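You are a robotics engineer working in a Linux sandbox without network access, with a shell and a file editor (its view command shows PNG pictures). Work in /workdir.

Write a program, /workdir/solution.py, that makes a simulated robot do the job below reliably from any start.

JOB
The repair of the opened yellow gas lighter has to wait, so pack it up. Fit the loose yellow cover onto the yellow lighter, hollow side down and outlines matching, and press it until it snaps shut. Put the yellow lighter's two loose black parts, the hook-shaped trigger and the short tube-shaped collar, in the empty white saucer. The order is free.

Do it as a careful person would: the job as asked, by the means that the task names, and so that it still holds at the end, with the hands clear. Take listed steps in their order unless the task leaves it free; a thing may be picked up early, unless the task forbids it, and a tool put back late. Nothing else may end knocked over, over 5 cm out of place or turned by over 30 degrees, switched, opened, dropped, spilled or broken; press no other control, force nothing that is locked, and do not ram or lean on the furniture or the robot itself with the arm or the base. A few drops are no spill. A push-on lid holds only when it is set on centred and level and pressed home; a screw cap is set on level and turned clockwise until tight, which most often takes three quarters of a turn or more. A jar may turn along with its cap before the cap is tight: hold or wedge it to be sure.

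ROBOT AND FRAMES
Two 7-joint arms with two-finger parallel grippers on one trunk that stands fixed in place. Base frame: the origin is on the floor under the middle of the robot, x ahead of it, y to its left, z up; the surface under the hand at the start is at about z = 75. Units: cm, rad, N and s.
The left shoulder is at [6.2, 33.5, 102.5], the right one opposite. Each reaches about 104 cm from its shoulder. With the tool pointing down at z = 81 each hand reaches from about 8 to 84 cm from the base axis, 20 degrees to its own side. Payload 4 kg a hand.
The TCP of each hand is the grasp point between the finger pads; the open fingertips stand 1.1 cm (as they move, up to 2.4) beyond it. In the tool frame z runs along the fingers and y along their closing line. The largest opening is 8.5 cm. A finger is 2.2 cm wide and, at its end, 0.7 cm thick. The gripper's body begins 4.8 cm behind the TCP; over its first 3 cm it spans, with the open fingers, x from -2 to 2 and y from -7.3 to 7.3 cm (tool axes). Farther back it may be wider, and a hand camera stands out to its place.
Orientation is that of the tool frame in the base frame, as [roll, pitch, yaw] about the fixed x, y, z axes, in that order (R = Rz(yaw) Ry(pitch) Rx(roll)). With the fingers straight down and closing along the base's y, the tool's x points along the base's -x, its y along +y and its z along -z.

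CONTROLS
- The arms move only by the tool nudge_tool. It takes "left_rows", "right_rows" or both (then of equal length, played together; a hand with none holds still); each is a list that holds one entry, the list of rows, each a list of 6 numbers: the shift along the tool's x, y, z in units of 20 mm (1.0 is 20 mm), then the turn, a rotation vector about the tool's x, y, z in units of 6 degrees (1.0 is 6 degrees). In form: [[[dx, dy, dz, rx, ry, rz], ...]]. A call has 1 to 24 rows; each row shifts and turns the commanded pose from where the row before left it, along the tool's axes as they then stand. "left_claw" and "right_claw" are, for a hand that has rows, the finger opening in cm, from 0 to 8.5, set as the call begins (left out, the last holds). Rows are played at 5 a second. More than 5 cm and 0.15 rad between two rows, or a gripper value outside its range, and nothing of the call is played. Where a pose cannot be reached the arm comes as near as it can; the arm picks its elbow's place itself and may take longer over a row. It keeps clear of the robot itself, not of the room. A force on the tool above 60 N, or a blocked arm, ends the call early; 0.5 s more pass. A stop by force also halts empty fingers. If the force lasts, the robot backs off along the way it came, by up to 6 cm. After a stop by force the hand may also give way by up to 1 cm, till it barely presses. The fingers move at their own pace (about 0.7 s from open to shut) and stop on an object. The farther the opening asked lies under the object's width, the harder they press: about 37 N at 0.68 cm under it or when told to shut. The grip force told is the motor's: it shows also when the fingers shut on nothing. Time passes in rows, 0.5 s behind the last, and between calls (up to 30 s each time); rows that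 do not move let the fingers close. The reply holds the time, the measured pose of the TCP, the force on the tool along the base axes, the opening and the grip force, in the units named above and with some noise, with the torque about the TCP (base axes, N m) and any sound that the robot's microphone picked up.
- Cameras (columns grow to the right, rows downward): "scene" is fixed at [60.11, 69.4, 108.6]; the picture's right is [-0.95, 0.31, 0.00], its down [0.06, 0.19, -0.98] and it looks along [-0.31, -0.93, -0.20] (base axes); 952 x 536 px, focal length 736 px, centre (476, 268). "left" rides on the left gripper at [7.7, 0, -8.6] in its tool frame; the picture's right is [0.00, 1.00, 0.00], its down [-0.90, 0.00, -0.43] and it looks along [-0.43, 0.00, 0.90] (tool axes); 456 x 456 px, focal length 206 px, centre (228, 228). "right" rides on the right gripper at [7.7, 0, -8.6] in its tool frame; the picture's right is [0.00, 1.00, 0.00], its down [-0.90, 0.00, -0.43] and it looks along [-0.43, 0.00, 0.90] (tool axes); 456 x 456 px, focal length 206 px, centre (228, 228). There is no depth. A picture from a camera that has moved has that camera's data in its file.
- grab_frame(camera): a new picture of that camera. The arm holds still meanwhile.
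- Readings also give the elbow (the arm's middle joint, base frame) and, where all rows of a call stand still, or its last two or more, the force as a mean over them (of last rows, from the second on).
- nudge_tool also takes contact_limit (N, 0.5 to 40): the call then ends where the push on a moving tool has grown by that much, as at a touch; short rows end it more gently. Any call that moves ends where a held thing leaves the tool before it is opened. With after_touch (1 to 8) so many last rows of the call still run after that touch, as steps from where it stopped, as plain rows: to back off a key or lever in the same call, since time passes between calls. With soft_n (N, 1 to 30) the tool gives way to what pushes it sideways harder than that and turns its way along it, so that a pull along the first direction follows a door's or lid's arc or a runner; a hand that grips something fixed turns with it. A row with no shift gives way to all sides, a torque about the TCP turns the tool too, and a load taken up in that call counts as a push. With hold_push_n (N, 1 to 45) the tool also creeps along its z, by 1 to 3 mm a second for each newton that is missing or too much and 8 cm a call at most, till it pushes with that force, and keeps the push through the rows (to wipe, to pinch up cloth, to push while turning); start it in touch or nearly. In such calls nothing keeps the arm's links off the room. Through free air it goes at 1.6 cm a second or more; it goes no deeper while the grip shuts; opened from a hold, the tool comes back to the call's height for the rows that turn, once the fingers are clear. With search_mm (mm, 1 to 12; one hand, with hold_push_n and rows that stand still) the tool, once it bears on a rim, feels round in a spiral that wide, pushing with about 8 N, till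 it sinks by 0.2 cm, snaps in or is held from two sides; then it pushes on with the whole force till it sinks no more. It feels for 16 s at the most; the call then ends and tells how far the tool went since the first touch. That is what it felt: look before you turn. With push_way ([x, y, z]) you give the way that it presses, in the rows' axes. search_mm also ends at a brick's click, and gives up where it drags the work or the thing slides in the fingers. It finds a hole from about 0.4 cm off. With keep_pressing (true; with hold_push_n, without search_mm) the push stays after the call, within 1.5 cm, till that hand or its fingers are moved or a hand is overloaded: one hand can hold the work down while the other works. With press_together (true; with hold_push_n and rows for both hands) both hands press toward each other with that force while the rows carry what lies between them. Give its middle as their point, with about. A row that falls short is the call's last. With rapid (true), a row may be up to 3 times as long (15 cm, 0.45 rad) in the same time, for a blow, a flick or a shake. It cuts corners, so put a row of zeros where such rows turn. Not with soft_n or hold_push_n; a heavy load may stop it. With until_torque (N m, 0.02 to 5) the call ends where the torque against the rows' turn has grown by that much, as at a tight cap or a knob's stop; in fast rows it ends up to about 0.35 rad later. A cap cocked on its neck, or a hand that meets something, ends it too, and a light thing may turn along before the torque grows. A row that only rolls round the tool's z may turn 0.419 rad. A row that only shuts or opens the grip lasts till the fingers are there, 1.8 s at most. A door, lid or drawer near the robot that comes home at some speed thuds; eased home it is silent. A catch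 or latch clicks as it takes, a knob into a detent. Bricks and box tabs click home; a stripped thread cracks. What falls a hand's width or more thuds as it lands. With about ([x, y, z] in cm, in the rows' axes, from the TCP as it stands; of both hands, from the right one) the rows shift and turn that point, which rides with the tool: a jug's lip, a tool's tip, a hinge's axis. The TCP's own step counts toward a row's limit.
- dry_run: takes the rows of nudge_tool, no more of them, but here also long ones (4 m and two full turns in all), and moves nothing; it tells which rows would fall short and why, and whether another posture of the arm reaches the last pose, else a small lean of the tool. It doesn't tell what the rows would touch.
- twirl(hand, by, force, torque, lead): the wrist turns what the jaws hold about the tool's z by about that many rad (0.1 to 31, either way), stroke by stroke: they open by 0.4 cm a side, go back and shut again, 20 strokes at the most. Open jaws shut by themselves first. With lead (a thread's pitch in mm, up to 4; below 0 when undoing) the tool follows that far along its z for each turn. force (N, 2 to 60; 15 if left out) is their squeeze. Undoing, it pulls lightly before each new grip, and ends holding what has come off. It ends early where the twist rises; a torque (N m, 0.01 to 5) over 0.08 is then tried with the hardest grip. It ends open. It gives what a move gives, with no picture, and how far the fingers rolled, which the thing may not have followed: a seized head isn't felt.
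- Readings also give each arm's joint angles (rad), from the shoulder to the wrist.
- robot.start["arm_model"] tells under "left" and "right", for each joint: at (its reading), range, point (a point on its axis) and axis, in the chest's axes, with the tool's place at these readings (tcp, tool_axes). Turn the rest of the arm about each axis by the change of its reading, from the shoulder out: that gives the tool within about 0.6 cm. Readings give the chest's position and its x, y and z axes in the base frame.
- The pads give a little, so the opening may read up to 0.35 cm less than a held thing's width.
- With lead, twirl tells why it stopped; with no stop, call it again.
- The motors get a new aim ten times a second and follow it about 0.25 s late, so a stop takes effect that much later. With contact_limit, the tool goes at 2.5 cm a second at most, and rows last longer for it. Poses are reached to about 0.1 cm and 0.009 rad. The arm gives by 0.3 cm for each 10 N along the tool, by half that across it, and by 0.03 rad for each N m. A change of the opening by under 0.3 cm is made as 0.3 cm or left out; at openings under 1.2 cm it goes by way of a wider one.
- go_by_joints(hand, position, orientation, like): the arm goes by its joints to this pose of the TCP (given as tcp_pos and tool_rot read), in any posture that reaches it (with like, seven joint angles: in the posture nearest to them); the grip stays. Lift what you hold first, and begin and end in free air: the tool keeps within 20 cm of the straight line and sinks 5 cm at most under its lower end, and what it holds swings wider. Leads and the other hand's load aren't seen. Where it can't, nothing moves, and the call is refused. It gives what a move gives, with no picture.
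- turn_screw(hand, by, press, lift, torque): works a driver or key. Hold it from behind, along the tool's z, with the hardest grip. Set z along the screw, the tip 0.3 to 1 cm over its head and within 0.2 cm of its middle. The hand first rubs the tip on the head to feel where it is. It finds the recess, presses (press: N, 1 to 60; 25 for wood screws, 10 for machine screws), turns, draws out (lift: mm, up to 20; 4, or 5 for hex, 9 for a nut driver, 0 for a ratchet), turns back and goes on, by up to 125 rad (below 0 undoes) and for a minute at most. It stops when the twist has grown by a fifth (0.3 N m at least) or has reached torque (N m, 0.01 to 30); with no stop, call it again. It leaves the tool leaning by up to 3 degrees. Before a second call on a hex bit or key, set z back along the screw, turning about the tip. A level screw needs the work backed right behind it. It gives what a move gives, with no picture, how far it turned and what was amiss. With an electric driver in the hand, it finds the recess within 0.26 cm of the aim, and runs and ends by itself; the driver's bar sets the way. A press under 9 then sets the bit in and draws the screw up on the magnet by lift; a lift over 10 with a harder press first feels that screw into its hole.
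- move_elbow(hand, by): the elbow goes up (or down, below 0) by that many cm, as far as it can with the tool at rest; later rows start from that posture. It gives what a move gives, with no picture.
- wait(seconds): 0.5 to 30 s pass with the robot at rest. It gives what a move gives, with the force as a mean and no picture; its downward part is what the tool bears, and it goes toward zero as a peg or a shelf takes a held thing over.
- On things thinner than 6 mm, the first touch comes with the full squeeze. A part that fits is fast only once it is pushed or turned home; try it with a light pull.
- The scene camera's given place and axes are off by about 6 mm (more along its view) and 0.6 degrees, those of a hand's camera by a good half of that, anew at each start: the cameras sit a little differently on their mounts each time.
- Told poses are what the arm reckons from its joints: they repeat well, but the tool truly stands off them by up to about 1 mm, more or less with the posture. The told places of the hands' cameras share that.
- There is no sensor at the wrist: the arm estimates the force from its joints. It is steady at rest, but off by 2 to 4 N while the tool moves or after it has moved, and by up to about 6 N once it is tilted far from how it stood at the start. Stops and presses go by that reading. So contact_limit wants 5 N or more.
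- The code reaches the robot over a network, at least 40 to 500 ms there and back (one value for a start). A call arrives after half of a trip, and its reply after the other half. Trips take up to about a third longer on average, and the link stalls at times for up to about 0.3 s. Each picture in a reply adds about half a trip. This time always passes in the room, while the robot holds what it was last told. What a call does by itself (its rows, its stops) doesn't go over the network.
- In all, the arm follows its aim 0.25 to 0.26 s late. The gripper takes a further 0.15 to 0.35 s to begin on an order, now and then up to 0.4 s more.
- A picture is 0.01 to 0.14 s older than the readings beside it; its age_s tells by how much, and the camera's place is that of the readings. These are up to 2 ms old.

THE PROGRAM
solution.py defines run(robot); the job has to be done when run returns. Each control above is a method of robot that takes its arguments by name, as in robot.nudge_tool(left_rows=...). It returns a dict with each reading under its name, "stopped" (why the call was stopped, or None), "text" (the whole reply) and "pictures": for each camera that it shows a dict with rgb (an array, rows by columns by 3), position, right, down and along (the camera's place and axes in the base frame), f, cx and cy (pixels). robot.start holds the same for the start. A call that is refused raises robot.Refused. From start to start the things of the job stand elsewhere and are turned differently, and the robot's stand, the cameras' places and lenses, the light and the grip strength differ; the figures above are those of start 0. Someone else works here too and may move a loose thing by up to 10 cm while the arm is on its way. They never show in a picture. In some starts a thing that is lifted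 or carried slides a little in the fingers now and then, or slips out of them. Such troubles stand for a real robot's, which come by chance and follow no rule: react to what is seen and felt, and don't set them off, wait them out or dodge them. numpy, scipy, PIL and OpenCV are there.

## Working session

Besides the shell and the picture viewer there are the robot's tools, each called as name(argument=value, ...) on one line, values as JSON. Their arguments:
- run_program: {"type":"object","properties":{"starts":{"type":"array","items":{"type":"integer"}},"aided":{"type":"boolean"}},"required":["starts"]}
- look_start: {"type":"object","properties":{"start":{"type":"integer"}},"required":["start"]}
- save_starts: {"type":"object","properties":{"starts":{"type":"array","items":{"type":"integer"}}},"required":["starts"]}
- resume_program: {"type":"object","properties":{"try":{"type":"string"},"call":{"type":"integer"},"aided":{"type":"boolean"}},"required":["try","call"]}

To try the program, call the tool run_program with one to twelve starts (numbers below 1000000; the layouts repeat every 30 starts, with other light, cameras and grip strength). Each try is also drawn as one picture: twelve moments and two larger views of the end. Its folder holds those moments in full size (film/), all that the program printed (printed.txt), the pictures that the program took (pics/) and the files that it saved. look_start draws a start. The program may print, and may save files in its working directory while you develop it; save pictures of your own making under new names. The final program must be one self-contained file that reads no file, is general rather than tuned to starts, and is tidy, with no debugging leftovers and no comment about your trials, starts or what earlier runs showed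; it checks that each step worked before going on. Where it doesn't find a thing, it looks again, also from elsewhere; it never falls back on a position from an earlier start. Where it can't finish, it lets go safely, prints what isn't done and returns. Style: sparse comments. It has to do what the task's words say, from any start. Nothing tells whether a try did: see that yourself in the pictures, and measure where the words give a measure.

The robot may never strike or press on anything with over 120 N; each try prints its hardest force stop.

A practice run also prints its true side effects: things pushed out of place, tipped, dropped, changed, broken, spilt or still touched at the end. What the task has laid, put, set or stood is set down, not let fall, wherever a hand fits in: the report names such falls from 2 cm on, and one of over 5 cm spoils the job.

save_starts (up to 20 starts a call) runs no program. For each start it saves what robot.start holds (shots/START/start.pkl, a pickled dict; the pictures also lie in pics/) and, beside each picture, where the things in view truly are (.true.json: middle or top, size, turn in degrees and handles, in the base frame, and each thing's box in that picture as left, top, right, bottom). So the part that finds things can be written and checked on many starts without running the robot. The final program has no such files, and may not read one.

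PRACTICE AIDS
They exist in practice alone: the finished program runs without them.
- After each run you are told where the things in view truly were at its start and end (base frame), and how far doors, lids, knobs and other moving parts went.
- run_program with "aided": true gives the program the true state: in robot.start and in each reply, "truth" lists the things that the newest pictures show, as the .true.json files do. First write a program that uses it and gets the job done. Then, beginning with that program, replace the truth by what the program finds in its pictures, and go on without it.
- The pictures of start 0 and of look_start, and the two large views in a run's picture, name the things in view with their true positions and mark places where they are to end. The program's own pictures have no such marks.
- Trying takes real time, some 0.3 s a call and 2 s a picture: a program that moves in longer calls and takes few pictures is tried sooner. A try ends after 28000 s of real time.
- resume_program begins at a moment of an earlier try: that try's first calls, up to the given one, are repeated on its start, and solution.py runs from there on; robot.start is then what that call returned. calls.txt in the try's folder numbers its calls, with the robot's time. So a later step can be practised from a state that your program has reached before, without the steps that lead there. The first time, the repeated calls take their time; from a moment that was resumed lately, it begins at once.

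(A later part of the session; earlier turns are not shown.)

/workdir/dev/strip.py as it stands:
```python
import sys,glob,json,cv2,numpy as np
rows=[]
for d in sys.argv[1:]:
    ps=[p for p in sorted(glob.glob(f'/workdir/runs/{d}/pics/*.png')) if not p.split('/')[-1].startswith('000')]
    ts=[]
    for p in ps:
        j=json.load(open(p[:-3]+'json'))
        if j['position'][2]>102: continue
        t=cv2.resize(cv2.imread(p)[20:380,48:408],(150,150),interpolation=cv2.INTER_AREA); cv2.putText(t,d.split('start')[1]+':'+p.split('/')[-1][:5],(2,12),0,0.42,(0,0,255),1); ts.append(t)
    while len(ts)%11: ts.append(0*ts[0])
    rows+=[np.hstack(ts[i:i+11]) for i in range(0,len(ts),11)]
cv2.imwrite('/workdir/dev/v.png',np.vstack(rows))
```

View /workdir/dev/v.png

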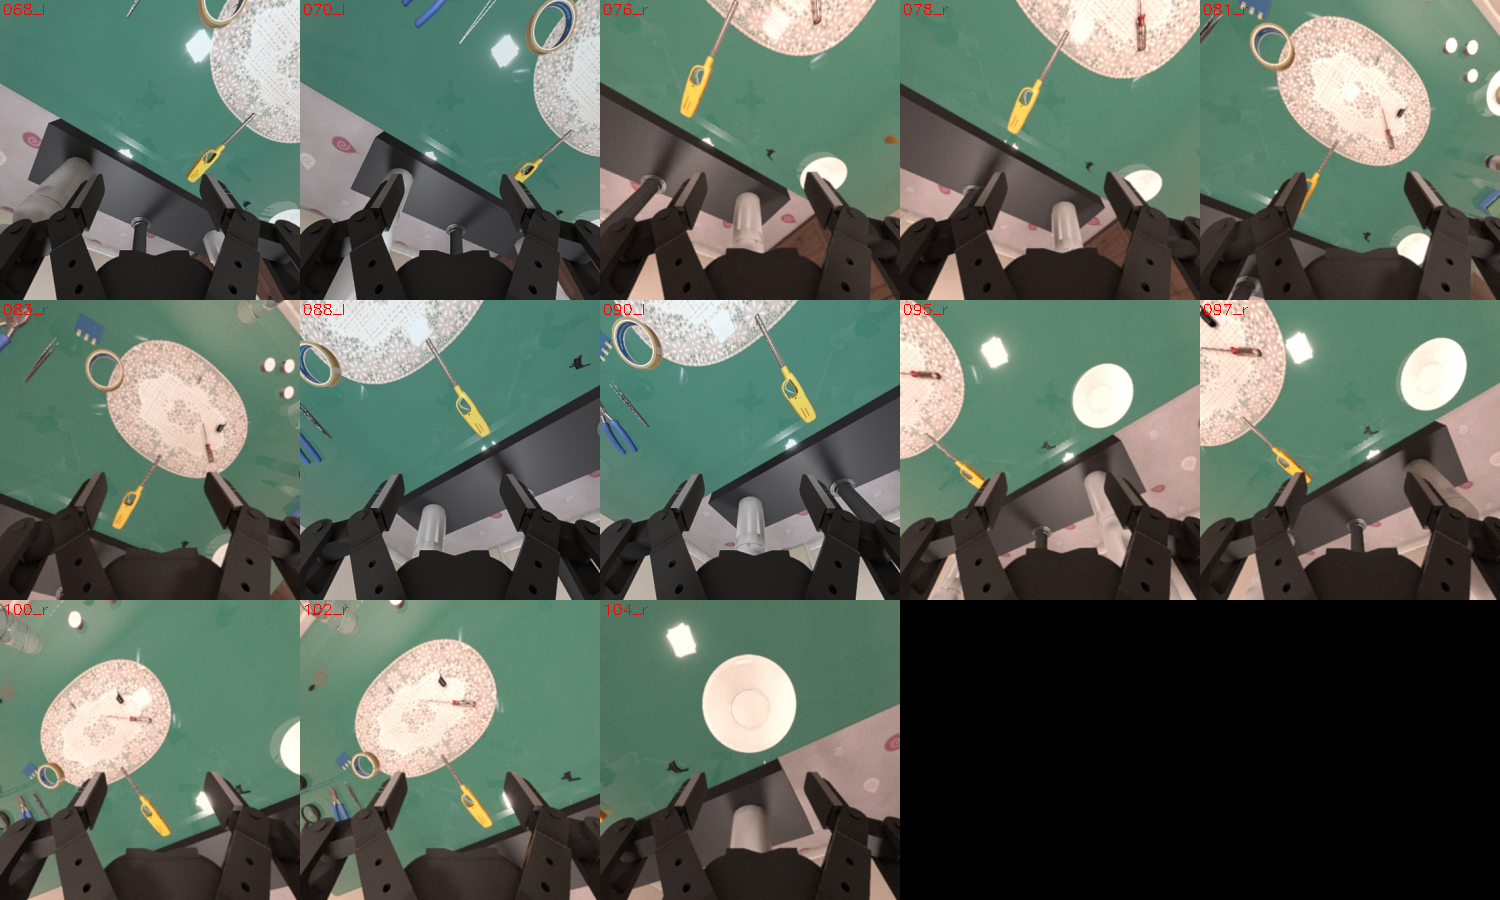

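run_program(starts=[302,305,306,309,310,311,312,313,316])

```text
start 302: the program ran to its end; ended at 238 s after 114 calls; force stops 0; side effects: none; picture: runs/032_start302/film.png
truly, at the start (base frame, cm): gas lighter middle [38.1, 5.5, 75.7], turned 0.0 degrees; lighter trigger middle [24.5, -11.2, 75.4], turned -25.0 degrees; parts saucer middle [39.4, -30.6, 76.0], turned -164.0 degrees; lighter collar middle [69.0, -6.6, 75.9], turned -174.0 degrees; small screwdriver middle [62.5, -5.7, 75.8], turned 51.0 degrees; ignition wire middle [35.5, 5.8, 76.1]; gas hose middle [34.8, 5.5, 75.6]; yellow lighter igniter button middle [32.7, 6.1, 75.9], slid to -0.0 (shut 0.0, open 0.4); yellow lighter gas lever middle [31.6, 5.1, 76.1], slid to -0.0 (shut 0.0, open 0.4); lighter cover middle [37.5, 18.7, 75.5], turned -90.0 degrees; yellow lighter flame lever middle [30.7, 3.8, 75.9], turned to 0.0 degrees (shut -14.0, open 14.0); nozzle insulator middle [58.7, -0.5, 75.4], turned -62.0 degrees; can cap middle [75.0, -48.0, 91.1], turned 110.0 degrees; lace mat middle [65.0, 5.0, 75.0], its own corners [[52.6, 22.3, 75.0], [52.6, -12.4, 75.0], [77.4, -12.4, 75.0], [77.4, 22.3, 75.0]], 100% lying open; spare screw middle [61.5, 21.4, 75.2], turned -133.0 degrees; tape roll middle [62.2, 29.5, 76.3], turned -70.0 degrees
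truly, at the end (base frame, cm): gas lighter middle [38.1, 5.4, 75.7], turned 0.0 degrees; lighter trigger middle [39.5, -32.2, 76.0], turned -95.0 degrees; parts saucer middle [39.4, -30.6, 76.0], turned -164.0 degrees; lighter collar middle [39.5, -28.7, 76.4], turned -173.0 degrees; pliers middle [54.8, 51.2, 75.8], turned -22.0 degrees; tweezers middle [55.5, 42.6, 75.4], turned -8.0 degrees; candle snuffer middle [53.6, -56.7, 76.6], turned -78.0 degrees; tweezer arm middle [55.0, 43.1, 75.4], turned to -0.0 degrees (shut 0.0, open 4.0); sponge middle [63.0, -61.0, 76.6]; tape roll middle [62.2, 29.5, 76.3], turned -70.0 degrees
truly, parts that move: yellow lighter igniter button slides from 0 (shut) to 4 (open) mm: -0 at the start, -0 to -0 on the way, -0 at the end; yellow lighter gas lever slides from 0 (shut) to 4 (open) mm: -0 at the start, -0 to -0 on the way, -0 at the end; yellow lighter flame lever turns from -14 (shut) to 14 (open) degrees: 0 at the start, 0 to 0 on the way, 0 at the end; tweezer arm turns from 0 (shut) to 4 (open) degrees: -0 at the start, -0 to -0 on the way, -0 at the end; spray bottle trigger turns from 0 (shut) to 20 (open) degrees: -0 at the start, -0 to -0 on the way, -0 at the end

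start 305: the program ran to its end; ended at 258 s after 142 calls; force stops 0; side effects: none; picture: runs/032_start305/film.png
truly, at the start (base frame, cm): gas lighter middle [43.1, 5.5, 75.7], turned 0.0 degrees; lighter trigger middle [39.4, -7.7, 75.4], turned 110.0 degrees; parts saucer middle [40.0, -40.4, 76.0], turned 164.0 degrees; lighter collar middle [74.0, -6.6, 75.9], turned -174.0 degrees; lighter cover middle [42.5, 18.7, 75.5], turned -90.0 degrees; ignition wire middle [40.5, 5.8, 76.1]; gas hose middle [39.8, 5.5, 75.6]; tape roll middle [67.2, 29.5, 76.3], turned -70.0 degrees; yellow lighter gas lever middle [36.6, 5.1, 76.1], slid to -0.0 (shut 0.0, open 0.4); yellow lighter flame lever middle [35.7, 3.8, 75.9], turned to 0.0 degrees (shut -14.0, open 14.0); nozzle insulator middle [63.7, -0.5, 75.4], turned -62.0 degrees; lace mat middle [70.0, 5.0, 75.0], its own corners [[57.6, 22.3, 75.0], [57.6, -12.4, 75.0], [82.4, -12.4, 75.0], [82.4, 22.3, 75.0]], 100% lying open; tweezers middle [60.5, 42.6, 75.4], turned -8.0 degrees; tweezer arm middle [60.0, 43.1, 75.4], turned to -0.0 degrees (shut 0.0, open 4.0); small screwdriver middle [67.5, -5.7, 75.8], turned 51.0 degrees; tape tile middle [73.5, 37.5, 75.1], turned -82.0 degrees
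truly, at the end (base frame, cm): gas lighter middle [43.1, 5.5, 75.7], turned 0.0 degrees; lighter trigger middle [39.6, -41.5, 76.0], turned 69.0 degrees; parts saucer middle [40.0, -40.4, 76.0], turned 164.0 degrees; lighter collar middle [40.4, -37.8, 76.3], turned 168.0 degrees; pliers middle [59.8, 51.2, 75.8], turned -22.0 degrees; tweezers middle [60.5, 42.6, 75.4], turned -8.0 degrees; candle snuffer middle [58.6, -56.7, 76.6], turned -78.0 degrees; tweezer arm middle [60.0, 43.1, 75.4], turned to -0.0 degrees (shut 0.0, open 4.0)
truly, parts that move: yellow lighter gas lever slides from 0 (shut) to 4 (open) mm: -0 at the start, -0 to -0 on the way, -0 at the end; yellow lighter flame lever turns from -14 (shut) to 14 (open) degrees: 0 at the start, 0 to 0 on the way, 0 at the end; tweezer arm turns from 0 (shut) to 4 (open) degrees: -0 at the start, -0 to -0 on the way, -0 at the end; yellow lighter igniter button slides from 0 (shut) to 4 (open) mm: -0 at the start, -0 to -0 on the way, -0 at the end

start 306: the program ran to its end; ended at 211 s after 115 calls; force stops 0; side effects: none; picture: runs/032_start306/film.png
truly, at the start (base frame, cm): gas lighter middle [41.3, 9.2, 75.7], turned 13.0 degrees; lighter trigger middle [44.7, -1.7, 75.4], turned -108.0 degrees; parts saucer middle [40.2, -14.5, 76.0], turned -11.0 degrees; lighter collar middle [74.0, -1.6, 75.9], turned -174.0 degrees; lighter cover middle [42.5, 23.7, 75.5], turned -90.0 degrees; ignition wire middle [38.7, 8.9, 76.1]; gas hose middle [38.0, 8.4, 75.6]; tape roll middle [67.2, 34.5, 76.3], turned -70.0 degrees; yellow lighter igniter button middle [35.9, 8.7, 75.9], slid to -0.0 (shut 0.0, open 0.4); yellow lighter gas lever middle [35.0, 7.4, 76.1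], slid to -0.0 (shut 0.0, open 0.4); yellow lighter flame lever middle [34.4, 5.9, 75.9], turned to 0.0 degrees (shut -14.0, open 14.0); tweezers middle [60.5, 47.6, 75.4], turned -8.0 degrees; tweezer arm middle [60.0, 48.1, 75.4], turned to -0.0 degrees (shut 0.0, open 4.0); nozzle insulator middle [63.7, 4.5, 75.4], turned -62.0 degrees; lace mat middle [70.0, 10.0, 75.0], its own corners [[57.6, 27.3, 75.0], [57.6, -7.4, 75.0], [82.4, -7.4, 75.0], [82.4, 27.3, 75.0]], 100% lying open; small screwdriver middle [67.5, -0.7, 75.8], turned 51.0 degrees
truly, at the end (base frame, cm): gas lighter middle [41.4, 9.2, 75.7], turned 13.0 degrees; lighter trigger middle [40.0, -16.4, 76.0], turned -71.0 degrees; parts saucer middle [40.2, -14.7, 76.0], turned -10.0 degrees; lighter collar middle [38.4, -13.7, 76.4], turned -151.0 degrees; tweezers middle [60.5, 47.6, 75.4], turned -8.0 degrees; pliers middle [59.8, 56.2, 75.8], turned -22.0 degrees; tweezer arm middle [60.0, 48.1, 75.4], turned to -0.0 degrees (shut 0.0, open 4.0)
truly, parts that move: yellow lighter igniter button slides from 0 (shut) to 4 (open) mm: -0 at the start, -0 to -0 on the way, -0 at the end; yellow lighter gas lever slides from 0 (shut) to 4 (open) mm: -0 at the start, -0 to -0 on the way, -0 at the end; yellow lighter flame lever turns from -14 (shut) to 14 (open) degrees: 0 at the start, 0 to 0 on the way, 0 at the end; tweezer arm turns from 0 (shut) to 4 (open) degrees: -0 at the start, -0 to -0 on the way, -0 at the end

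start 309: the program ran to its end; ended at 198 s after 103 calls; force stops 0; side effects: none; picture: runs/032_start309/film.png
truly, at the start (base frame, cm): gas lighter middle [48.1, 5.5, 75.7], turned 0.0 degrees; lighter trigger middle [53.3, -7.2, 75.4], turned 35.0 degrees; parts saucer middle [47.3, -23.6, 76.0], turned 62.0 degrees; lighter collar middle [79.0, -6.6, 75.9], turned -174.0 degrees; lighter cover middle [47.5, 18.7, 75.5], turned -90.0 degrees; ignition wire middle [45.5, 5.8, 76.1]; yellow lighter gas lever middle [41.6, 5.1, 76.1], slid to -0.0 (shut 0.0, open 0.4); yellow lighter flame lever middle [40.7, 3.8, 75.9], turned to 0.0 degrees (shut -14.0, open 14.0); small screwdriver middle [72.5, -5.7, 75.8], turned 51.0 degrees; nozzle insulator middle [68.7, -0.5, 75.4], turned -62.0 degrees; tape roll middle [72.2, 29.5, 76.3], turned -70.0 degrees; lace mat middle [75.0, 5.0, 75.0], its own corners [[62.6, 22.3, 75.0], [62.6, -12.4, 75.0], [87.4, -12.4, 75.0], [87.4, 22.3, 75.0]], 100% lying open
truly, at the end (base frame, cm): gas lighter middle [48.1, 5.5, 75.7], turned -1.0 degrees; lighter trigger middle [47.4, -24.8, 76.0], turned 97.0 degrees; parts saucer middle [47.3, -23.6, 76.0], turned 62.0 degrees; lighter collar middle [45.9, -21.8, 76.4], turned -165.0 degrees; pliers middle [64.8, 51.2, 75.8], turned -22.0 degrees; tweezers middle [65.5, 42.6, 75.4], turned -8.0 degrees; candle snuffer middle [63.6, -56.7, 76.6], turned -78.0 degrees; tweezer arm middle [65.0, 43.1, 75.4], turned to -0.0 degrees (shut 0.0, open 4.0)
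truly, parts that move: yellow lighter gas lever slides from 0 (shut) to 4 (open) mm: -0 at the start, -0 to -0 on the way, -0 at the end; yellow lighter flame lever turns from -14 (shut) to 14 (open) degrees: 0 at the start, 0 to 0 on the way, 0 at the end; tweezer arm turns from 0 (shut) to 4 (open) degrees: -0 at the start, -0 to -0 on the way, -0 at the end; yellow lighter igniter button slides from 0 (shut) to 4 (open) mm: -0 at the start, -0 to -0 on the way, -0 at the end

start 310: the program ran to its end; ended at 283 s after 141 calls; force stops 0; side effects: none; picture: runs/032_start310/film.png
truly, at the start (base frame, cm): gas lighter middle [38.1, 15.5, 75.7], turned 0.0 degrees; lighter trigger middle [38.6, 1.0, 75.4], turned -133.0 degrees; parts saucer middle [37.1, -29.2, 76.0], turned 34.0 degrees; lighter collar middle [69.0, 3.4, 75.9], turned -174.0 degrees; lighter cover middle [37.5, 28.7, 75.5], turned -90.0 degrees; ignition wire middle [35.5, 15.8, 76.1]; gas hose middle [34.8, 15.5, 75.6]; yellow lighter gas lever middle [31.6, 15.1, 76.1], slid to -0.0 (shut 0.0, open 0.4); tape roll middle [62.2, 39.5, 76.3], turned -70.0 degrees; small screwdriver middle [62.5, 4.3, 75.8], turned 51.0 degrees; lace mat middle [65.0, 15.0, 75.0], its own corners [[52.6, 32.3, 75.0], [52.6, -2.3, 75.0], [77.4, -2.3, 75.0], [77.4, 32.3, 75.0]], 100% lying open; yellow lighter flame lever middle [30.7, 13.8, 75.9], turned to 0.0 degrees (shut -14.0, open 14.0); spare slide catch middle [76.0, 17.4, 75.3], turned 16.0 degrees; tweezers middle [55.5, 52.6, 75.4], turned -8.0 degrees; tweezer arm middle [55.0, 53.1, 75.4], turned to -0.0 degrees (shut 0.0, open 4.0); tape tile middle [68.5, 47.5, 75.1], turned -82.0 degrees
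truly, at the end (base frame, cm): gas lighter middle [38.1, 15.5, 75.7], turned 0.0 degrees; lighter trigger middle [37.1, -30.8, 76.0], turned -93.0 degrees; parts saucer middle [37.1, -29.3, 76.0], turned 34.0 degrees; lighter collar middle [36.8, -27.9, 76.4], turned -173.0 degrees; candle snuffer middle [53.6, -46.6, 76.6], turned -78.0 degrees; tweezers middle [55.5, 52.6, 75.4], turned -8.0 degrees; tweezer arm middle [55.0, 53.1, 75.4], turned to -0.0 degrees (shut 0.0, open 4.0); pliers middle [54.8, 61.3, 75.8], turned -22.0 degrees; sponge middle [63.0, -51.0, 76.6]; tape roll middle [62.2, 39.5, 76.3], turned -70.0 degrees; lighter cover middle [32.5, 15.5, 76.4], turned 0.0 degrees
truly, parts that move: yellow lighter gas lever slides from 0 (shut) to 4 (open) mm: -0 at the start, -0 to -0 on the way, -0 at the end; yellow lighter flame lever turns from -14 (shut) to 14 (open) degrees: 0 at the start, 0 to 0 on the way, 0 at the end; tweezer arm turns from 0 (shut) to 4 (open) degrees: -0 at the start, -0 to -0 on the way, -0 at the end; yellow lighter igniter button slides from 0 (shut) to 4 (open) mm: -0 at the start, -0 to -0 on the way, -0 at the end

start 311: the program ran to its end; ended at 224 s after 122 calls; force stops 0; side effects: none; picture: runs/032_start311/film.png
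truly, at the start (base frame, cm): gas lighter middle [43.1, 10.5, 75.7], turned 0.0 degrees; lighter trigger middle [36.3, -3.8, 75.4], turned -167.0 degrees; parts saucer middle [42.0, -27.3, 76.0], turned 22.0 degrees; lighter collar middle [74.0, -1.6, 75.9], turned -174.0 degrees; lighter cover middle [42.5, 23.7, 75.5], turned -90.0 degrees; ignition wire middle [40.5, 10.8, 76.1]; gas hose middle [39.8, 10.5, 75.6]; yellow lighter igniter button middle [37.7, 11.1, 75.9], slid to -0.0 (shut 0.0, open 0.4); yellow lighter gas lever middle [36.6, 10.1, 76.1], slid to -0.0 (shut 0.0, open 0.4); yellow lighter flame lever middle [35.7, 8.8, 75.9], turned to 0.0 degrees (shut -14.0, open 14.0); tape roll middle [67.2, 34.5, 76.3], turned -70.0 degrees; nozzle insulator middle [63.7, 4.5, 75.4], turned -62.0 degrees; lace mat middle [70.0, 10.0, 75.0], its own corners [[57.6, 27.3, 75.0], [57.6, -7.4, 75.0], [82.4, -7.4, 75.0], [82.4, 27.3, 75.0]], 100% lying open; can cap middle [80.0, -43.0, 91.1], turned 110.0 degrees; small screwdriver middle [67.5, -0.7, 75.8], turned 51.0 degrees; tweezers middle [60.5, 47.6, 75.4], turned -8.0 degrees
truly, at the end (base frame, cm): gas lighter middle [43.2, 10.5, 75.7], turned 0.0 degrees; lighter trigger middle [41.5, -28.7, 76.0], turned 90.0 degrees; parts saucer middle [42.0, -27.3, 76.0], turned 22.0 degrees; lighter collar middle [40.9, -25.3, 76.4], turned -165.0 degrees; tweezers middle [60.5, 47.6, 75.4], turned -8.0 degrees; pliers middle [59.8, 56.2, 75.8], turned -22.0 degrees
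truly, parts that move: yellow lighter igniter button slides from 0 (shut) to 4 (open) mm: -0 at the start, -0 to -0 on the way, -0 at the end; yellow lighter gas lever slides from 0 (shut) to 4 (open) mm: -0 at the start, -0 to -0 on the way, -0 at the end; yellow lighter flame lever turns from -14 (shut) to 14 (open) degrees: 0 at the start, 0 to 0 on the way, 0 at the end; tweezer arm turns from 0 (shut) to 4 (open) degrees: -0 at the start, -0 to -0 on the way, -0 at the end

start 312: the program ran to its end; ended at 193 s after 103 calls; force stops 0; side effects: none; picture: runs/032_start312/film.png
truly, at the start (base frame, cm): gas lighter middle [43.1, 5.5, 75.7], turned 0.0 degrees; lighter trigger middle [47.5, -2.1, 75.4], turned -102.0 degrees; parts saucer middle [50.2, -28.3, 76.0], turned 4.0 degrees; lighter collar middle [74.0, -6.6, 75.9], turned -174.0 degrees; lighter cover middle [42.5, 18.7, 75.5], turned -90.0 degrees; ignition wire middle [40.5, 5.8, 76.1]; gas hose middle [39.8, 5.5, 75.6]; yellow lighter igniter button middle [37.7, 6.1, 75.9], slid to -0.0 (shut 0.0, open 0.4); yellow lighter gas lever middle [36.6, 5.1, 76.1], slid to -0.0 (shut 0.0, open 0.4); small screwdriver middle [67.5, -5.7, 75.8], turned 51.0 degrees; tape roll middle [67.2, 29.5, 76.3], turned -70.0 degrees; yellow lighter flame lever middle [35.7, 3.8, 75.9], turned to 0.0 degrees (shut -14.0, open 14.0); lace mat middle [70.0, 5.0, 75.0], its own corners [[57.6, 22.3, 75.0], [57.6, -12.4, 75.0], [82.4, -12.4, 75.0], [82.4, 22.3, 75.0]], 100% lying open; tweezers middle [60.5, 42.6, 75.4], turned -8.0 degrees; tweezer arm middle [60.0, 43.1, 75.4], turned to -0.0 degrees (shut 0.0, open 4.0); spare slide catch middle [81.0, 7.4, 75.3], turned 16.0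 degrees
truly, at the end (base frame, cm): gas lighter middle [43.1, 5.5, 75.7], turned 0.0 degrees; lighter trigger middle [49.8, -30.7, 76.0], turned -95.0 degrees; parts saucer middle [50.2, -28.7, 76.0], turned 4.0 degrees; lighter collar middle [49.9, -27.6, 76.4], turned -174.0 degrees
truly, parts that move: yellow lighter igniter button slides from 0 (shut) to 4 (open) mm: -0 at the start, -0 to -0 on the way, -0 at the end; yellow lighter gas lever slides from 0 (shut) to 4 (open) mm: -0 at the start, -0 to -0 on the way, -0 at the end; yellow lighter flame lever turns from -14 (shut) to 14 (open) degrees: 0 at the start, 0 to 0 on the way, 0 at the end; tweezer arm turns from 0 (shut) to 4 (open) degrees: -0 at the start, -0 to -0 on the way, -0 at the end

start 313: the program ran to its end; ended at 205 s after 115 calls; force stops 0; side effects: none; picture: runs/032_start313/film.png
truly, at the start (base frame, cm): gas lighter middle [43.1, 10.5, 75.7], turned 0.0 degrees; lighter trigger middle [31.0, -8.3, 75.4], turned -151.0 degrees; parts saucer middle [42.8, -25.7, 76.0], turned -51.0 degrees; lighter collar middle [74.0, -1.6, 75.9], turned -174.0 degrees; lighter cover middle [42.5, 23.7, 75.5], turned -90.0 degrees; ignition wire middle [40.5, 10.8, 76.1]; gas hose middle [39.8, 10.5, 75.6]; yellow lighter gas lever middle [36.6, 10.1, 76.1], slid to -0.0 (shut 0.0, open 0.4); yellow lighter flame lever middle [35.7, 8.8, 75.9], turned to 0.0 degrees (shut -14.0, open 14.0); tape roll middle [67.2, 34.5, 76.3], turned -70.0 degrees; small screwdriver middle [67.5, -0.7, 75.8], turned 51.0 degrees; nozzle insulator middle [63.7, 4.5, 75.4], turned -62.0 degrees; lace mat middle [70.0, 10.0, 75.0], its own corners [[57.6, 27.3, 75.0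], [57.6, -7.4, 75.0], [82.4, -7.4, 75.0], [82.4, 27.3, 75.0]], 100% lying open; tweezers middle [60.5, 47.6, 75.4], turned -8.0 degrees; tweezer arm middle [60.0, 48.1, 75.4], turned to -0.0 degrees (shut 0.0, open 4.0); tape tile middle [73.5, 42.5, 75.1], turned -82.0 degrees
truly, at the end (base frame, cm): gas lighter middle [43.1, 10.5, 75.7], turned 0.0 degrees; lighter trigger middle [43.0, -26.8, 76.0], turned 91.0 degrees; parts saucer middle [42.8, -25.7, 76.0], turned -51.0 degrees; lighter collar middle [42.2, -23.1, 76.4], turned -167.0 degrees; candle snuffer middle [58.6, -51.7, 76.6], turned -78.0 degrees; tweezers middle [60.5, 47.6, 75.4], turned -8.0 degrees; pliers middle [59.8, 56.2, 75.8], turned -22.0 degrees; tweezer arm middle [60.0, 48.1, 75.4], turned to -0.0 degrees (shut 0.0, open 4.0)
truly, parts that move: yellow lighter gas lever slides from 0 (shut) to 4 (open) mm: -0 at the start, -0 to -0 on the way, -0 at the end; yellow lighter flame lever turns from -14 (shut) to 14 (open) degrees: 0 at the start, 0 to 0 on the way, 0 at the end; tweezer arm turns from 0 (shut) to 4 (open) degrees: -0 at the start, -0 to -0 on the way, -0 at the end; yellow lighter igniter button slides from 0 (shut) to 4 (open) mm: -0 at the start, -0 to -0 on the way, -0 at the end

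start 316: the program ran to its end; ended at 244 s after 121 calls; force stops 0; side effects: none; picture: runs/032_start316/film.png
truly, at the start (base frame, cm): gas lighter middle [43.1, -4.5, 75.7], turned 0.0 degrees; lighter trigger middle [31.6, -10.6, 75.4], turned -72.0 degrees; parts saucer middle [38.5, -33.9, 76.0], turned -94.0 degrees; lighter collar middle [74.0, -16.6, 75.9], turned -174.0 degrees; can cap middle [80.0, -58.0, 91.1], turned 110.0 degrees; lighter cover middle [42.5, 8.7, 75.5], turned -90.0 degrees; candle snuffer middle [58.6, -66.7, 76.6], turned -78.0 degrees; ignition wire middle [40.5, -4.2, 76.1]; butane can middle [80.0, -58.0, 82.8], turned 110.0 degrees; gas hose middle [39.8, -4.5, 75.6]; yellow lighter gas lever middle [36.6, -4.9, 76.1], slid to -0.0 (shut 0.0, open 0.4); yellow lighter flame lever middle [35.7, -6.2, 75.9], turned to 0.0 degrees (shut -14.0, open 14.0); small screwdriver middle [67.5, -15.7, 75.8], turned 51.0 degrees; sponge middle [68.0, -71.0, 76.6]; tape roll middle [67.2, 19.5, 76.3], turned -70.0 degrees; nozzle insulator middle [63.7, -10.5, 75.4], turned -62.0 degrees
truly, at the end (base frame, cm): gas lighter middle [43.2, -4.6, 75.7], turned 0.0 degrees; lighter trigger middle [38.4, -36.7, 76.0], turned -102.0 degrees; parts saucer middle [38.4, -34.8, 76.0], turned -93.0 degrees; lighter collar middle [38.8, -34.1, 76.3], turned 177.0 degrees; pliers middle [59.8, 41.2, 75.8], turned -22.0 degrees; tweezers middle [60.5, 32.6, 75.4], turned -8.0 degrees; tweezer arm middle [60.0, 33.1, 75.4], turned to -0.0 degrees (shut 0.0, open 4.0); candle snuffer middle [58.6, -66.7, 76.6], turned -78.0 degrees
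truly, parts that move: yellow lighter gas lever slides from 0 (shut) to 4 (open) mm: -0 at the start, -0 to -0 on the way, -0 at the end; yellow lighter flame lever turns from -14 (shut) to 14 (open) degrees: 0 at the start, 0 to 0 on the way, 0 at the end; tweezer arm turns from 0 (shut) to 4 (open) degrees: -0 at the start, -0 to -0 on the way, -0 at the end; yellow lighter igniter button slides from 0 (shut) to 4 (open) mm: -0 at the start, -0 to -0 on the way, -0 at the end
```

run_program(starts=[317,318,319,320,321,323,325,328,329])

```text
start 317: the program ran to its end; ended at 181 s after 102 calls; force stops 0; side effects: none; picture: runs/033_start317/film.png
truly, at the start (base frame, cm): gas lighter middle [38.1, 15.5, 75.7], turned 0.0 degrees; lighter trigger middle [29.0, 5.4, 75.4], turned 126.0 degrees; parts saucer middle [30.6, -25.5, 76.0], turned 165.0 degrees; lighter collar middle [69.0, 3.4, 75.9], turned -174.0 degrees; small screwdriver middle [62.5, 4.3, 75.8], turned 51.0 degrees; can cap middle [75.0, -38.0, 91.1], turned 110.0 degrees; lighter cover middle [37.5, 28.7, 75.5], turned -90.0 degrees; nozzle insulator middle [58.7, 9.5, 75.4], turned -62.0 degrees; ignition wire middle [35.5, 15.8, 76.1]; butane can middle [75.0, -38.0, 82.8], turned 110.0 degrees; tape roll middle [62.2, 39.5, 76.3], turned -70.0 degrees; yellow lighter gas lever middle [31.6, 15.1, 76.1], slid to -0.0 (shut 0.0, open 0.4); yellow lighter flame lever middle [30.7, 13.8, 75.9], turned to 0.0 degrees (shut -14.0, open 14.0); candle snuffer middle [53.6, -46.7, 76.6], turned -78.0 degrees; lace mat middle [65.0, 15.0, 75.0], its own corners [[52.6, 32.3, 75.0], [52.6, -2.4, 75.0], [77.4, -2.4, 75.0], [77.4, 32.3, 75.0]], 100% lying open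; tweezers middle [55.5, 52.6, 75.4], turned -8.0 degrees
truly, at the end (base frame, cm): gas lighter middle [38.1, 15.5, 75.7], turned 0.0 degrees; lighter trigger middle [30.8, -26.6, 76.0], turned 101.0 degrees; parts saucer middle [30.6, -25.5, 76.0], turned 165.0 degrees; lighter collar middle [29.5, -23.1, 76.4], turned -160.0 degrees; candle snuffer middle [53.6, -46.7, 76.6], turned -78.0 degrees; tweezers middle [55.5, 52.6, 75.4], turned -8.0 degrees; tweezer arm middle [55.0, 53.1, 75.4], turned to -0.0 degrees (shut 0.0, open 4.0); pliers middle [54.8, 61.2, 75.8], turned -22.0 degrees; tape roll middle [62.2, 39.5, 76.3], turned -70.0 degrees; lighter cover middle [32.5, 15.5, 76.4], turned 0.0 degrees
truly, parts that move: yellow lighter gas lever slides from 0 (shut) to 4 (open) mm: -0 at the start, -0 to -0 on the way, -0 at the end; yellow lighter flame lever turns from -14 (shut) to 14 (open) degrees: 0 at the start, 0 to 0 on the way, 0 at the end; tweezer arm turns from 0 (shut) to 4 (open) degrees: -0 at the start, -0 to -0 on the way, -0 at the end; yellow lighter igniter button slides from 0 (shut) to 4 (open) mm: -0 at the start, -0 to -0 on the way, -0 at the end

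start 318: the program ran to its end; ended at 252 s after 134 calls; force stops 0; side effects: none; picture: runs/033_start318/film.png
truly, at the start (base frame, cm): gas lighter middle [38.1, 10.5, 75.7], turned 0.0 degrees; lighter trigger middle [41.4, 5.2, 75.4], turned 77.0 degrees; parts saucer middle [30.3, -27.7, 76.0], turned 176.0 degrees; lighter collar middle [69.0, -1.6, 75.9], turned -174.0 degrees; lighter cover middle [37.5, 23.7, 75.5], turned -90.0 degrees; ignition wire middle [35.5, 10.8, 76.1]; nozzle insulator middle [58.7, 4.5, 75.4], turned -62.0 degrees; lace mat middle [65.0, 10.0, 75.0], its own corners [[52.6, 27.3, 75.0], [52.6, -7.4, 75.0], [77.4, -7.4, 75.0], [77.4, 27.3, 75.0]], 100% lying open; tape roll middle [62.2, 34.5, 76.3], turned -70.0 degrees; gas hose middle [34.8, 10.5, 75.6]; yellow lighter igniter button middle [32.7, 11.1, 75.9], slid to -0.0 (shut 0.0, open 0.4); yellow lighter gas lever middle [31.6, 10.1, 76.1], slid to -0.0 (shut 0.0, open 0.4); yellow lighter flame lever middle [30.7, 8.8, 75.9], turned to 0.0 degrees (shut -14.0, open 14.0); small screwdriver middle [62.5, -0.7, 75.8], turned 51.0 degrees; spare slide catch middle [76.0, 12.4, 75.3], turned 16.0 degrees; tweezers middle [55.5, 47.6, 75.4], turned -8.0 degrees
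truly, at the end (base frame, cm): gas lighter middle [38.1, 10.4, 75.7], turned 0.0 degrees; lighter trigger middle [34.4, -31.7, 76.0], turned 86.0 degrees; parts saucer middle [34.8, -30.7, 76.0], turned 178.0 degrees; lighter collar middle [34.3, -28.0, 76.4], turned -175.0 degrees; candle snuffer middle [53.6, -51.7, 76.6], turned -78.0 degrees; tweezers middle [55.5, 47.6, 75.4], turned -8.0 degrees; pliers middle [54.8, 56.2, 75.8], turned -22.0 degrees; tweezer arm middle [55.0, 48.1, 75.4], turned to -0.0 degrees (shut 0.0, open 4.0); tape roll middle [62.2, 34.5, 76.3], turned -70.0 degrees; can cap middle [75.0, -43.0, 91.1], turned 110.0 degrees
truly, parts that move: yellow lighter igniter button slides from 0 (shut) to 4 (open) mm: -0 at the start, -0 to -0 on the way, -0 at the end; yellow lighter gas lever slides from 0 (shut) to 4 (open) mm: -0 at the start, -0 to -0 on the way, -0 at the end; yellow lighter flame lever turns from -14 (shut) to 14 (open) degrees: 0 at the start, 0 to 0 on the way, 0 at the end; tweezer arm turns from 0 (shut) to 4 (open) degrees: -0 at the start, -0 to -0 on the way, -0 at the end

start 319: the program ran to its end; ended at 181 s after 103 calls; force stops 0; side effects: none; picture: runs/033_start319/film.png
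truly, at the start (base frame, cm): gas lighter middle [38.1, 10.5, 75.7], turned 0.0 degrees; lighter trigger middle [35.0, -1.6, 75.4], turned 79.0 degrees; parts saucer middle [35.8, -39.1, 76.0], turned 10.0 degrees; lighter collar middle [69.0, -1.6, 75.9], turned -174.0 degrees; small screwdriver middle [62.5, -0.7, 75.8], turned 51.0 degrees; lighter cover middle [37.5, 23.7, 75.5], turned -90.0 degrees; ignition wire middle [35.5, 10.8, 76.1]; gas hose middle [34.8, 10.5, 75.6]; yellow lighter igniter button middle [32.7, 11.1, 75.9], slid to -0.0 (shut 0.0, open 0.4); yellow lighter gas lever middle [31.6, 10.1, 76.1], slid to -0.0 (shut 0.0, open 0.4); yellow lighter flame lever middle [30.7, 8.8, 75.9], turned to 0.0 degrees (shut -14.0, open 14.0); nozzle insulator middle [58.7, 4.5, 75.4], turned -62.0 degrees; spare screw middle [61.5, 26.4, 75.2], turned -133.0 degrees; butane can middle [75.0, -43.0, 82.8], turned 110.0 degrees; tape roll middle [62.2, 34.5, 76.3], turned -70.0 degrees; case screw middle [71.6, 5.4, 75.2], turned -117.0 degrees
truly, at the end (base frame, cm): gas lighter middle [38.1, 10.4, 75.7], turned 0.0 degrees; lighter trigger middle [35.3, -40.3, 76.0], turned 69.0 degrees; parts saucer middle [35.8, -39.1, 76.0], turned 10.0 degrees; lighter collar middle [36.6, -36.9, 76.4], turned 168.0 degrees; candle snuffer middle [53.6, -51.7, 76.6], turned -78.0 degrees; tweezers middle [55.5, 47.6, 75.4], turned -8.0 degrees; sponge middle [63.0, -56.0, 76.6]; tape roll middle [62.2, 34.5, 76.3], turned -70.0 degrees
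truly, parts that move: yellow lighter igniter button slides from 0 (shut) to 4 (open) mm: -0 at the start, -0 to -0 on the way, -0 at the end; yellow lighter gas lever slides from 0 (shut) to 4 (open) mm: -0 at the start, -0 to -0 on the way, -0 at the end; yellow lighter flame lever turns from -14 (shut) to 14 (open) degrees: 0 at the start, 0 to 0 on the way, 0 at the end; tweezer arm turns from 0 (shut) to 4 (open) degrees: -0 at the start, -0 to -0 on the way, -0 at the end

start 320: the program ran to its end; ended at 243 s after 123 calls; force stops 0; side effects: none; picture: runs/033_start320/film.png
truly, at the start (base frame, cm): gas lighter middle [42.4, 9.3, 75.7], turned -5.0 degrees; lighter trigger middle [47.0, -6.8, 75.4], turned -90.0 degrees; parts saucer middle [45.3, -24.8, 76.0], turned -81.0 degrees; lighter collar middle [74.0, -1.6, 75.9], turned -174.0 degrees; ignition wire middle [39.8, 9.9, 76.1]; yellow lighter igniter button middle [37.0, 10.4, 75.9], slid to -0.0 (shut 0.0, open 0.4); lighter cover middle [42.5, 23.7, 75.5], turned -90.0 degrees; gas hose middle [39.0, 9.6, 75.6]; yellow lighter gas lever middle [35.8, 9.5, 76.1], slid to -0.0 (shut 0.0, open 0.4); yellow lighter flame lever middle [34.8, 8.3, 75.9], turned to 0.0 degrees (shut -14.0, open 14.0); can cap middle [80.0, -43.0, 91.1], turned 110.0 degrees; nozzle insulator middle [63.7, 4.5, 75.4], turned -62.0 degrees; small screwdriver middle [67.5, -0.7, 75.8], turned 51.0 degrees; candle snuffer middle [58.6, -51.7, 76.6], turned -78.0 degrees; lace mat middle [70.0, 10.0, 75.0], its own corners [[57.6, 27.3, 75.0], [57.6, -7.4, 75.0], [82.4, -7.4, 75.0], [82.4, 27.3, 75.0]], 100% lying open; tape roll middle [67.2, 34.5, 76.3], turned -70.0 degrees
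truly, at the end (base frame, cm): gas lighter middle [42.5, 9.3, 75.7], turned -4.0 degrees; lighter trigger middle [45.0, -26.5, 76.0], turned -85.0 degrees; parts saucer middle [45.3, -24.8, 76.0], turned -81.0 degrees; lighter collar middle [44.3, -23.1, 76.4], turned -160.0 degrees; candle snuffer middle [58.6, -51.7, 76.6], turned -78.0 degrees; tweezers middle [60.5, 47.6, 75.4], turned -8.0 degrees; pliers middle [59.8, 56.2, 75.8], turned -22.0 degrees
truly, parts that move: yellow lighter igniter button slides from 0 (shut) to 4 (open) mm: -0 at the start, -0 to -0 on the way, -0 at the end; yellow lighter gas lever slides from 0 (shut) to 4 (open) mm: -0 at the start, -0 to -0 on the way, -0 at the end; yellow lighter flame lever turns from -14 (shut) to 14 (open) degrees: 0 at the start, 0 to 0 on the way, 0 at the end; tweezer arm turns from 0 (shut) to 4 (open) degrees: -0 at the start, -0 to -0 on the way, -0 at the end

start 321: the program ran to its end; ended at 474 s after 287 calls; force stops 0; side effects: none; picture: runs/033_start321/film.png
truly, at the start (base frame, cm): gas lighter middle [42.5, 2.9, 75.7], turned 20.0 degrees; lighter trigger middle [44.5, -8.9, 75.4], turned -31.0 degrees; parts saucer middle [42.4, -41.2, 76.0], turned 51.0 degrees; lighter collar middle [74.0, -6.6, 75.9], turned -174.0 degrees; lighter cover middle [42.5, 18.7, 75.5], turned -90.0 degrees; ignition wire middle [39.9, 2.3, 76.1]; tape roll middle [67.2, 29.5, 76.3], turned -70.0 degrees; yellow lighter igniter button middle [37.2, 1.6, 75.9], slid to -0.0 (shut 0.0, open 0.4); nozzle insulator middle [63.7, -0.5, 75.4], turned -62.0 degrees; yellow lighter gas lever middle [36.5, 0.3, 76.1], slid to -0.0 (shut 0.0, open 0.4); lace mat middle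 [70.0, 5.0, 75.0], its own corners [[57.6, 22.3, 75.0], [57.6, -12.4, 75.0], [82.4, -12.4, 75.0], [82.4, 22.3, 75.0]], 100% lying open; yellow lighter flame lever middle [36.0, -1.3, 75.9], turned to 0.0 degrees (shut -14.0, open 14.0); tweezers middle [60.5, 42.6, 75.4], turned -8.0 degrees; tweezer arm middle [60.0, 43.1, 75.4], turned to -0.0 degrees (shut 0.0, open 4.0); small screwdriver middle [67.5, -5.7, 75.8], turned 51.0 degrees; spare slide catch middle [81.0, 7.4, 75.3], turned 16.0 degrees
truly, at the end (base frame, cm): gas lighter middle [42.4, 2.9, 75.7], turned 20.0 degrees; lighter trigger middle [42.1, -42.8, 76.0], turned -116.0 degrees; parts saucer middle [42.4, -41.1, 76.0], turned 51.0 degrees; lighter collar middle [42.4, -39.2, 76.5], turned -17.0 degrees; pliers middle [59.8, 51.2, 75.8], turned -22.0 degrees; tweezers middle [60.5, 42.6, 75.4], turned -8.0 degrees; candle snuffer middle [58.6, -56.7, 76.6], turned -78.0 degrees; tweezer arm middle [60.0, 43.1, 75.4], turned to -0.0 degrees (shut 0.0, open 4.0)
truly, parts that move: yellow lighter igniter button slides from 0 (shut) to 4 (open) mm: -0 at the start, -0 to -0 on the way, -0 at the end; yellow lighter gas lever slides from 0 (shut) to 4 (open) mm: -0 at the start, -0 to -0 on the way, -0 at the end; yellow lighter flame lever turns from -14 (shut) to 14 (open) degrees: 0 at the start, 0 to 0 on the way, 0 at the end; tweezer arm turns from 0 (shut) to 4 (open) degrees: -0 at the start, -0 to -0 on the way, -0 at the end

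start 323: the program ran to its end; ended at 196 s after 104 calls; force stops 0; side effects: none; picture: runs/033_start323/film.png
truly, at the start (base frame, cm): gas lighter middle [43.1, 10.5, 75.7], turned 0.0 degrees; lighter trigger middle [39.9, 2.7, 75.4], turned -112.0 degrees; parts saucer middle [42.4, -24.9, 76.0], turned 36.0 degrees; lighter collar middle [74.0, -1.6, 75.9], turned -174.0 degrees; ignition wire middle [40.5, 10.8, 76.1]; yellow lighter gas lever middle [36.6, 10.1, 76.1], slid to -0.0 (shut 0.0, open 0.4); lighter cover middle [42.5, 23.7, 75.5], turned -90.0 degrees; yellow lighter flame lever middle [35.7, 8.8, 75.9], turned to 0.0 degrees (shut -14.0, open 14.0); nozzle insulator middle [63.7, 4.5, 75.4], turned -62.0 degrees; small screwdriver middle [67.5, -0.7, 75.8], turned 51.0 degrees; lace mat middle [70.0, 10.0, 75.0], its own corners [[57.6, 27.3, 75.0], [57.6, -7.3, 75.0], [82.4, -7.3, 75.0], [82.4, 27.3, 75.0]], 100% lying open; tape roll middle [67.2, 34.5, 76.3], turned -70.0 degrees
truly, at the end (base frame, cm): gas lighter middle [43.1, 10.5, 75.7], turned 0.0 degrees; lighter trigger middle [42.9, -26.4, 76.0], turned -88.0 degrees; parts saucer middle [42.4, -24.9, 76.0], turned 36.0 degrees; lighter collar middle [42.4, -23.4, 76.3], turned -165.0 degrees; candle snuffer middle [58.6, -51.6, 76.6], turned -78.0 degrees
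truly, parts that move: yellow lighter gas lever slides from 0 (shut) to 4 (open) mm: -0 at the start, -0 to -0 on the way, -0 at the end; yellow lighter flame lever turns from -14 (shut) to 14 (open) degrees: 0 at the start, 0 to 0 on the way, 0 at the end; tweezer arm turns from 0 (shut) to 4 (open) degrees: -0 at the start, -0 to -0 on the way, -0 at the end; yellow lighter igniter button slides from 0 (shut) to 4 (open) mm: -0 at the start, -0 to -0 on the way, -0 at the end

start 325: the program ran to its end; ended at 205 s after 103 calls; force stops 0; side effects: none; picture: runs/033_start325/film.png
truly, at the start (base frame, cm): gas lighter middle [48.1, 5.5, 75.7], turned 0.0 degrees; lighter trigger middle [53.9, -2.4, 75.4], turned -43.0 degrees; parts saucer middle [43.6, -30.7, 76.0], turned 138.0 degrees; lighter collar middle [79.0, -6.6, 75.9], turned -174.0 degrees; lighter cover middle [47.5, 18.7, 75.5], turned -90.0 degrees; ignition wire middle [45.5, 5.8, 76.1]; yellow lighter igniter button middle [42.7, 6.1, 75.9], slid to -0.0 (shut 0.0, open 0.4); yellow lighter gas lever middle [41.6, 5.1, 76.1], slid to -0.0 (shut 0.0, open 0.4); gas hose middle [44.8, 5.5, 75.6]; yellow lighter flame lever middle [40.7, 3.8, 75.9], turned to 0.0 degrees (shut -14.0, open 14.0); small screwdriver middle [72.5, -5.7, 75.8], turned 51.0 degrees; nozzle insulator middle [68.7, -0.5, 75.4], turned -62.0 degrees; candle snuffer middle [63.6, -56.7, 76.6], turned -78.0 degrees; can cap middle [85.0, -48.0, 91.1], turned 110.0 degrees
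truly, at the end (base frame, cm): gas lighter middle [48.1, 5.4, 75.7], turned 0.0 degrees; lighter trigger middle [42.7, -32.8, 76.0], turned -92.0 degrees; parts saucer middle [43.4, -31.2, 76.0], turned 141.0 degrees; lighter collar middle [41.7, -29.8, 76.4], turned -175.0 degrees; candle snuffer middle [63.6, -56.7, 76.6], turned -78.0 degrees
truly, parts that move: yellow lighter igniter button slides from 0 (shut) to 4 (open) mm: -0 at the start, -0 to -0 on the way, -0 at the end; yellow lighter gas lever slides from 0 (shut) to 4 (open) mm: -0 at the start, -0 to -0 on the way, -0 at the end; yellow lighter flame lever turns from -14 (shut) to 14 (open) degrees: 0 at the start, 0 to 0 on the way, 0 at the end; tweezer arm turns from 0 (shut) to 4 (open) degrees: -0 at the start, -0 to -0 on the way, -0 at the end

start 328: the program ran to its end; ended at 179 s after 103 calls; force stops 0; side effects: none; picture: runs/033_start328/film.png
truly, at the start (base frame, cm): gas lighter middle [43.1, 5.5, 75.7], turned 0.0 degrees; lighter trigger middle [45.3, -3.4, 75.4], turned 88.0 degrees; parts saucer middle [36.9, -33.1, 76.0], turned 20.0 degrees; lighter collar middle [74.0, -6.6, 75.9], turned -174.0 degrees; lighter cover middle [42.5, 18.7, 75.5], turned -90.0 degrees; ignition wire middle [40.5, 5.8, 76.1]; gas hose middle [39.8, 5.5, 75.6]; yellow lighter igniter button middle [37.7, 6.1, 75.9], slid to -0.0 (shut 0.0, open 0.4); spare screw middle [66.5, 21.4, 75.2], turned -133.0 degrees; yellow lighter gas lever middle [36.6, 5.1, 76.1], slid to -0.0 (shut 0.0, open 0.4); nozzle insulator middle [63.7, -0.5, 75.4], turned -62.0 degrees; yellow lighter flame lever middle [35.7, 3.8, 75.9], turned to 0.0 degrees (shut -14.0, open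 14.0); lace mat middle [70.0, 5.0, 75.0], its own corners [[57.6, 22.3, 75.0], [57.6, -12.4, 75.0], [82.4, -12.4, 75.0], [82.4, 22.3, 75.0]], 100% lying open; tape roll middle [67.2, 29.5, 76.3], turned -70.0 degrees; small screwdriver middle [67.5, -5.7, 75.8], turned 51.0 degrees; case screw middle [76.6, 0.4, 75.2], turned -117.0 degrees
truly, at the end (base frame, cm): gas lighter middle [43.1, 5.4, 75.7], turned 0.0 degrees; lighter trigger middle [36.9, -35.0, 76.0], turned 78.0 degrees; parts saucer middle [36.8, -33.4, 76.0], turned 20.0 degrees; lighter collar middle [36.8, -31.7, 76.4], turned 180.0 degrees; candle snuffer middle [58.6, -56.7, 76.6], turned -78.0 degrees
truly, parts that move: yellow lighter igniter button slides from 0 (shut) to 4 (open) mm: -0 at the start, -0 to -0 on the way, -0 at the end; yellow lighter gas lever slides from 0 (shut) to 4 (open) mm: -0 at the start, -0 to -0 on the way, -0 at the end; yellow lighter flame lever turns from -14 (shut) to 14 (open) degrees: 0 at the start, 0 to 0 on the way, 0 at the end; tweezer arm turns from 0 (shut) to 4 (open) degrees: -0 at the start, -0 to -0 on the way, -0 at the end

start 329: the program ran to its end; ended at 184 s after 102 calls; force stops 0; side effects: none; picture: runs/033_start329/film.png
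truly, at the start (base frame, cm): gas lighter middle [38.1, 5.5, 75.7], turned 0.0 degrees; lighter trigger middle [35.6, -3.6, 75.4], turned 140.0 degrees; parts saucer middle [33.5, -17.3, 76.0], turned -173.0 degrees; lighter collar middle [69.0, -6.6, 75.9], turned -174.0 degrees; small screwdriver middle [62.5, -5.7, 75.8], turned 51.0 degrees; lighter cover middle [37.5, 18.7, 75.5], turned -90.0 degrees; ignition wire middle [35.5, 5.8, 76.1]; gas hose middle [34.8, 5.5, 75.6]; yellow lighter igniter button middle [32.7, 6.1, 75.9], slid to -0.0 (shut 0.0, open 0.4); yellow lighter gas lever middle [31.6, 5.1, 76.1], slid to -0.0 (shut 0.0, open 0.4); nozzle insulator middle [58.7, -0.5, 75.4], turned -62.0 degrees; yellow lighter flame lever middle [30.7, 3.8, 75.9], turned to 0.0 degrees (shut -14.0, open 14.0); can cap middle [75.0, -48.0, 91.1], turned 110.0 degrees; tape roll middle [62.2, 29.5, 76.3], turned -70.0 degrees; butane can middle [75.0, -48.0, 82.8], turned 110.0 degrees; lace mat middle [65.0, 5.0, 75.0], its own corners [[52.6, 22.3, 75.0], [52.6, -12.4, 75.0], [77.4, -12.4, 75.0], [77.4, 22.3, 75.0]], 100% lying open
truly, at the end (base frame, cm): gas lighter middle [38.1, 5.4, 75.7], turned 0.0 degrees; lighter trigger middle [34.1, -18.8, 76.0], turned 110.0 degrees; parts saucer middle [33.5, -17.4, 76.0], turned -173.0 degrees; lighter collar middle [32.6, -15.9, 76.4], turned -150.0 degrees; pliers middle [54.8, 51.2, 75.8], turned -22.0 degrees; tweezers middle [55.5, 42.6, 75.4], turned -8.0 degrees; tweezer arm middle [55.0, 43.1, 75.4], turned to -0.0 degrees (shut 0.0, open 4.0); candle snuffer middle [53.6, -56.7, 76.6], turned -78.0 degrees; sponge middle [63.0, -61.0, 76.6]; spray bottle trigger middle [69.7, -70.1, 97.5],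 turned to -0.0 degrees (shut 0.0, open 20.0); tape roll middle [62.2, 29.5, 76.3], turned -70.0 degrees; can cap middle [75.0, -48.0, 91.1], turned 110.0 degrees
truly, parts that move: yellow lighter igniter button slides from 0 (shut) to 4 (open) mm: -0 at the start, -0 to -0 on the way, -0 at the end; yellow lighter gas lever slides from 0 (shut) to 4 (open) mm: -0 at the start, -0 to -0 on the way, -0 at the end; yellow lighter flame lever turns from -14 (shut) to 14 (open) degrees: 0 at the start, 0 to 0 on the way, 0 at the end; tweezer arm turns from 0 (shut) to 4 (open) degrees: -0 at the start, -0 to -0 on the way, -0 at the end; spray bottle trigger turns from 0 (shut) to 20 (open) degrees: -0 at the start, -0 to -0 on the way, -0 at the end
```

```bash
cd /workdir && cat dev/ends.py; cat runs/032_*/printed.txt runs/033_*/printed.txt | head; python3 dev/ends.py 032; cp dev/v.png dev/v032.png; python3 dev/ends.py 033; cp dev/v.png dev/v033.png; python3 dev/strip.py 033_start321 033_start318
```

```text
import sys,glob,json,cv2,numpy as np
ds=sorted(glob.glob(f'/workdir/runs/{sys.argv[1]}_start*'),key=lambda p:int(p.split('start')[-1]))
tiles=[]
for d in ds:
    ps=[p for p in sorted(glob.glob(d+'/pics/*.png')) if not p.split('/')[-1].startswith('000')]
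    chk=None
    for p in ps:
        j=json.load(open(p[:-3]+'json'))
        z=j['position'][2]
        if abs(z-93.6)<0.8 and chk is None: chk=p
    a=cv2.imread(chk) if chk else np.zeros((456,456,3),np.uint8)
    b=cv2.imread(ps[-1])
    a=cv2.resize(a[20:260,90:370],(280,240)); b=cv2.resize(b[30:210,140:320],(240,240))
    t=np.hstack([a,b]); cv2.putText(t,d.split('start')[-1],(4,18),0,0.6,(255,255,255),2); tiles.append(t)
    pr=open(d+'/printed.txt').read().strip()
    if pr: print(d,pr)
while len(tiles)%3: tiles.append(0*tiles[0])
cv2.imwrite('/workdir/dev/v.png',np.vstack([np.hstack(tiles[i:i+3]) for i in range(0,len(tiles),3)]))
```

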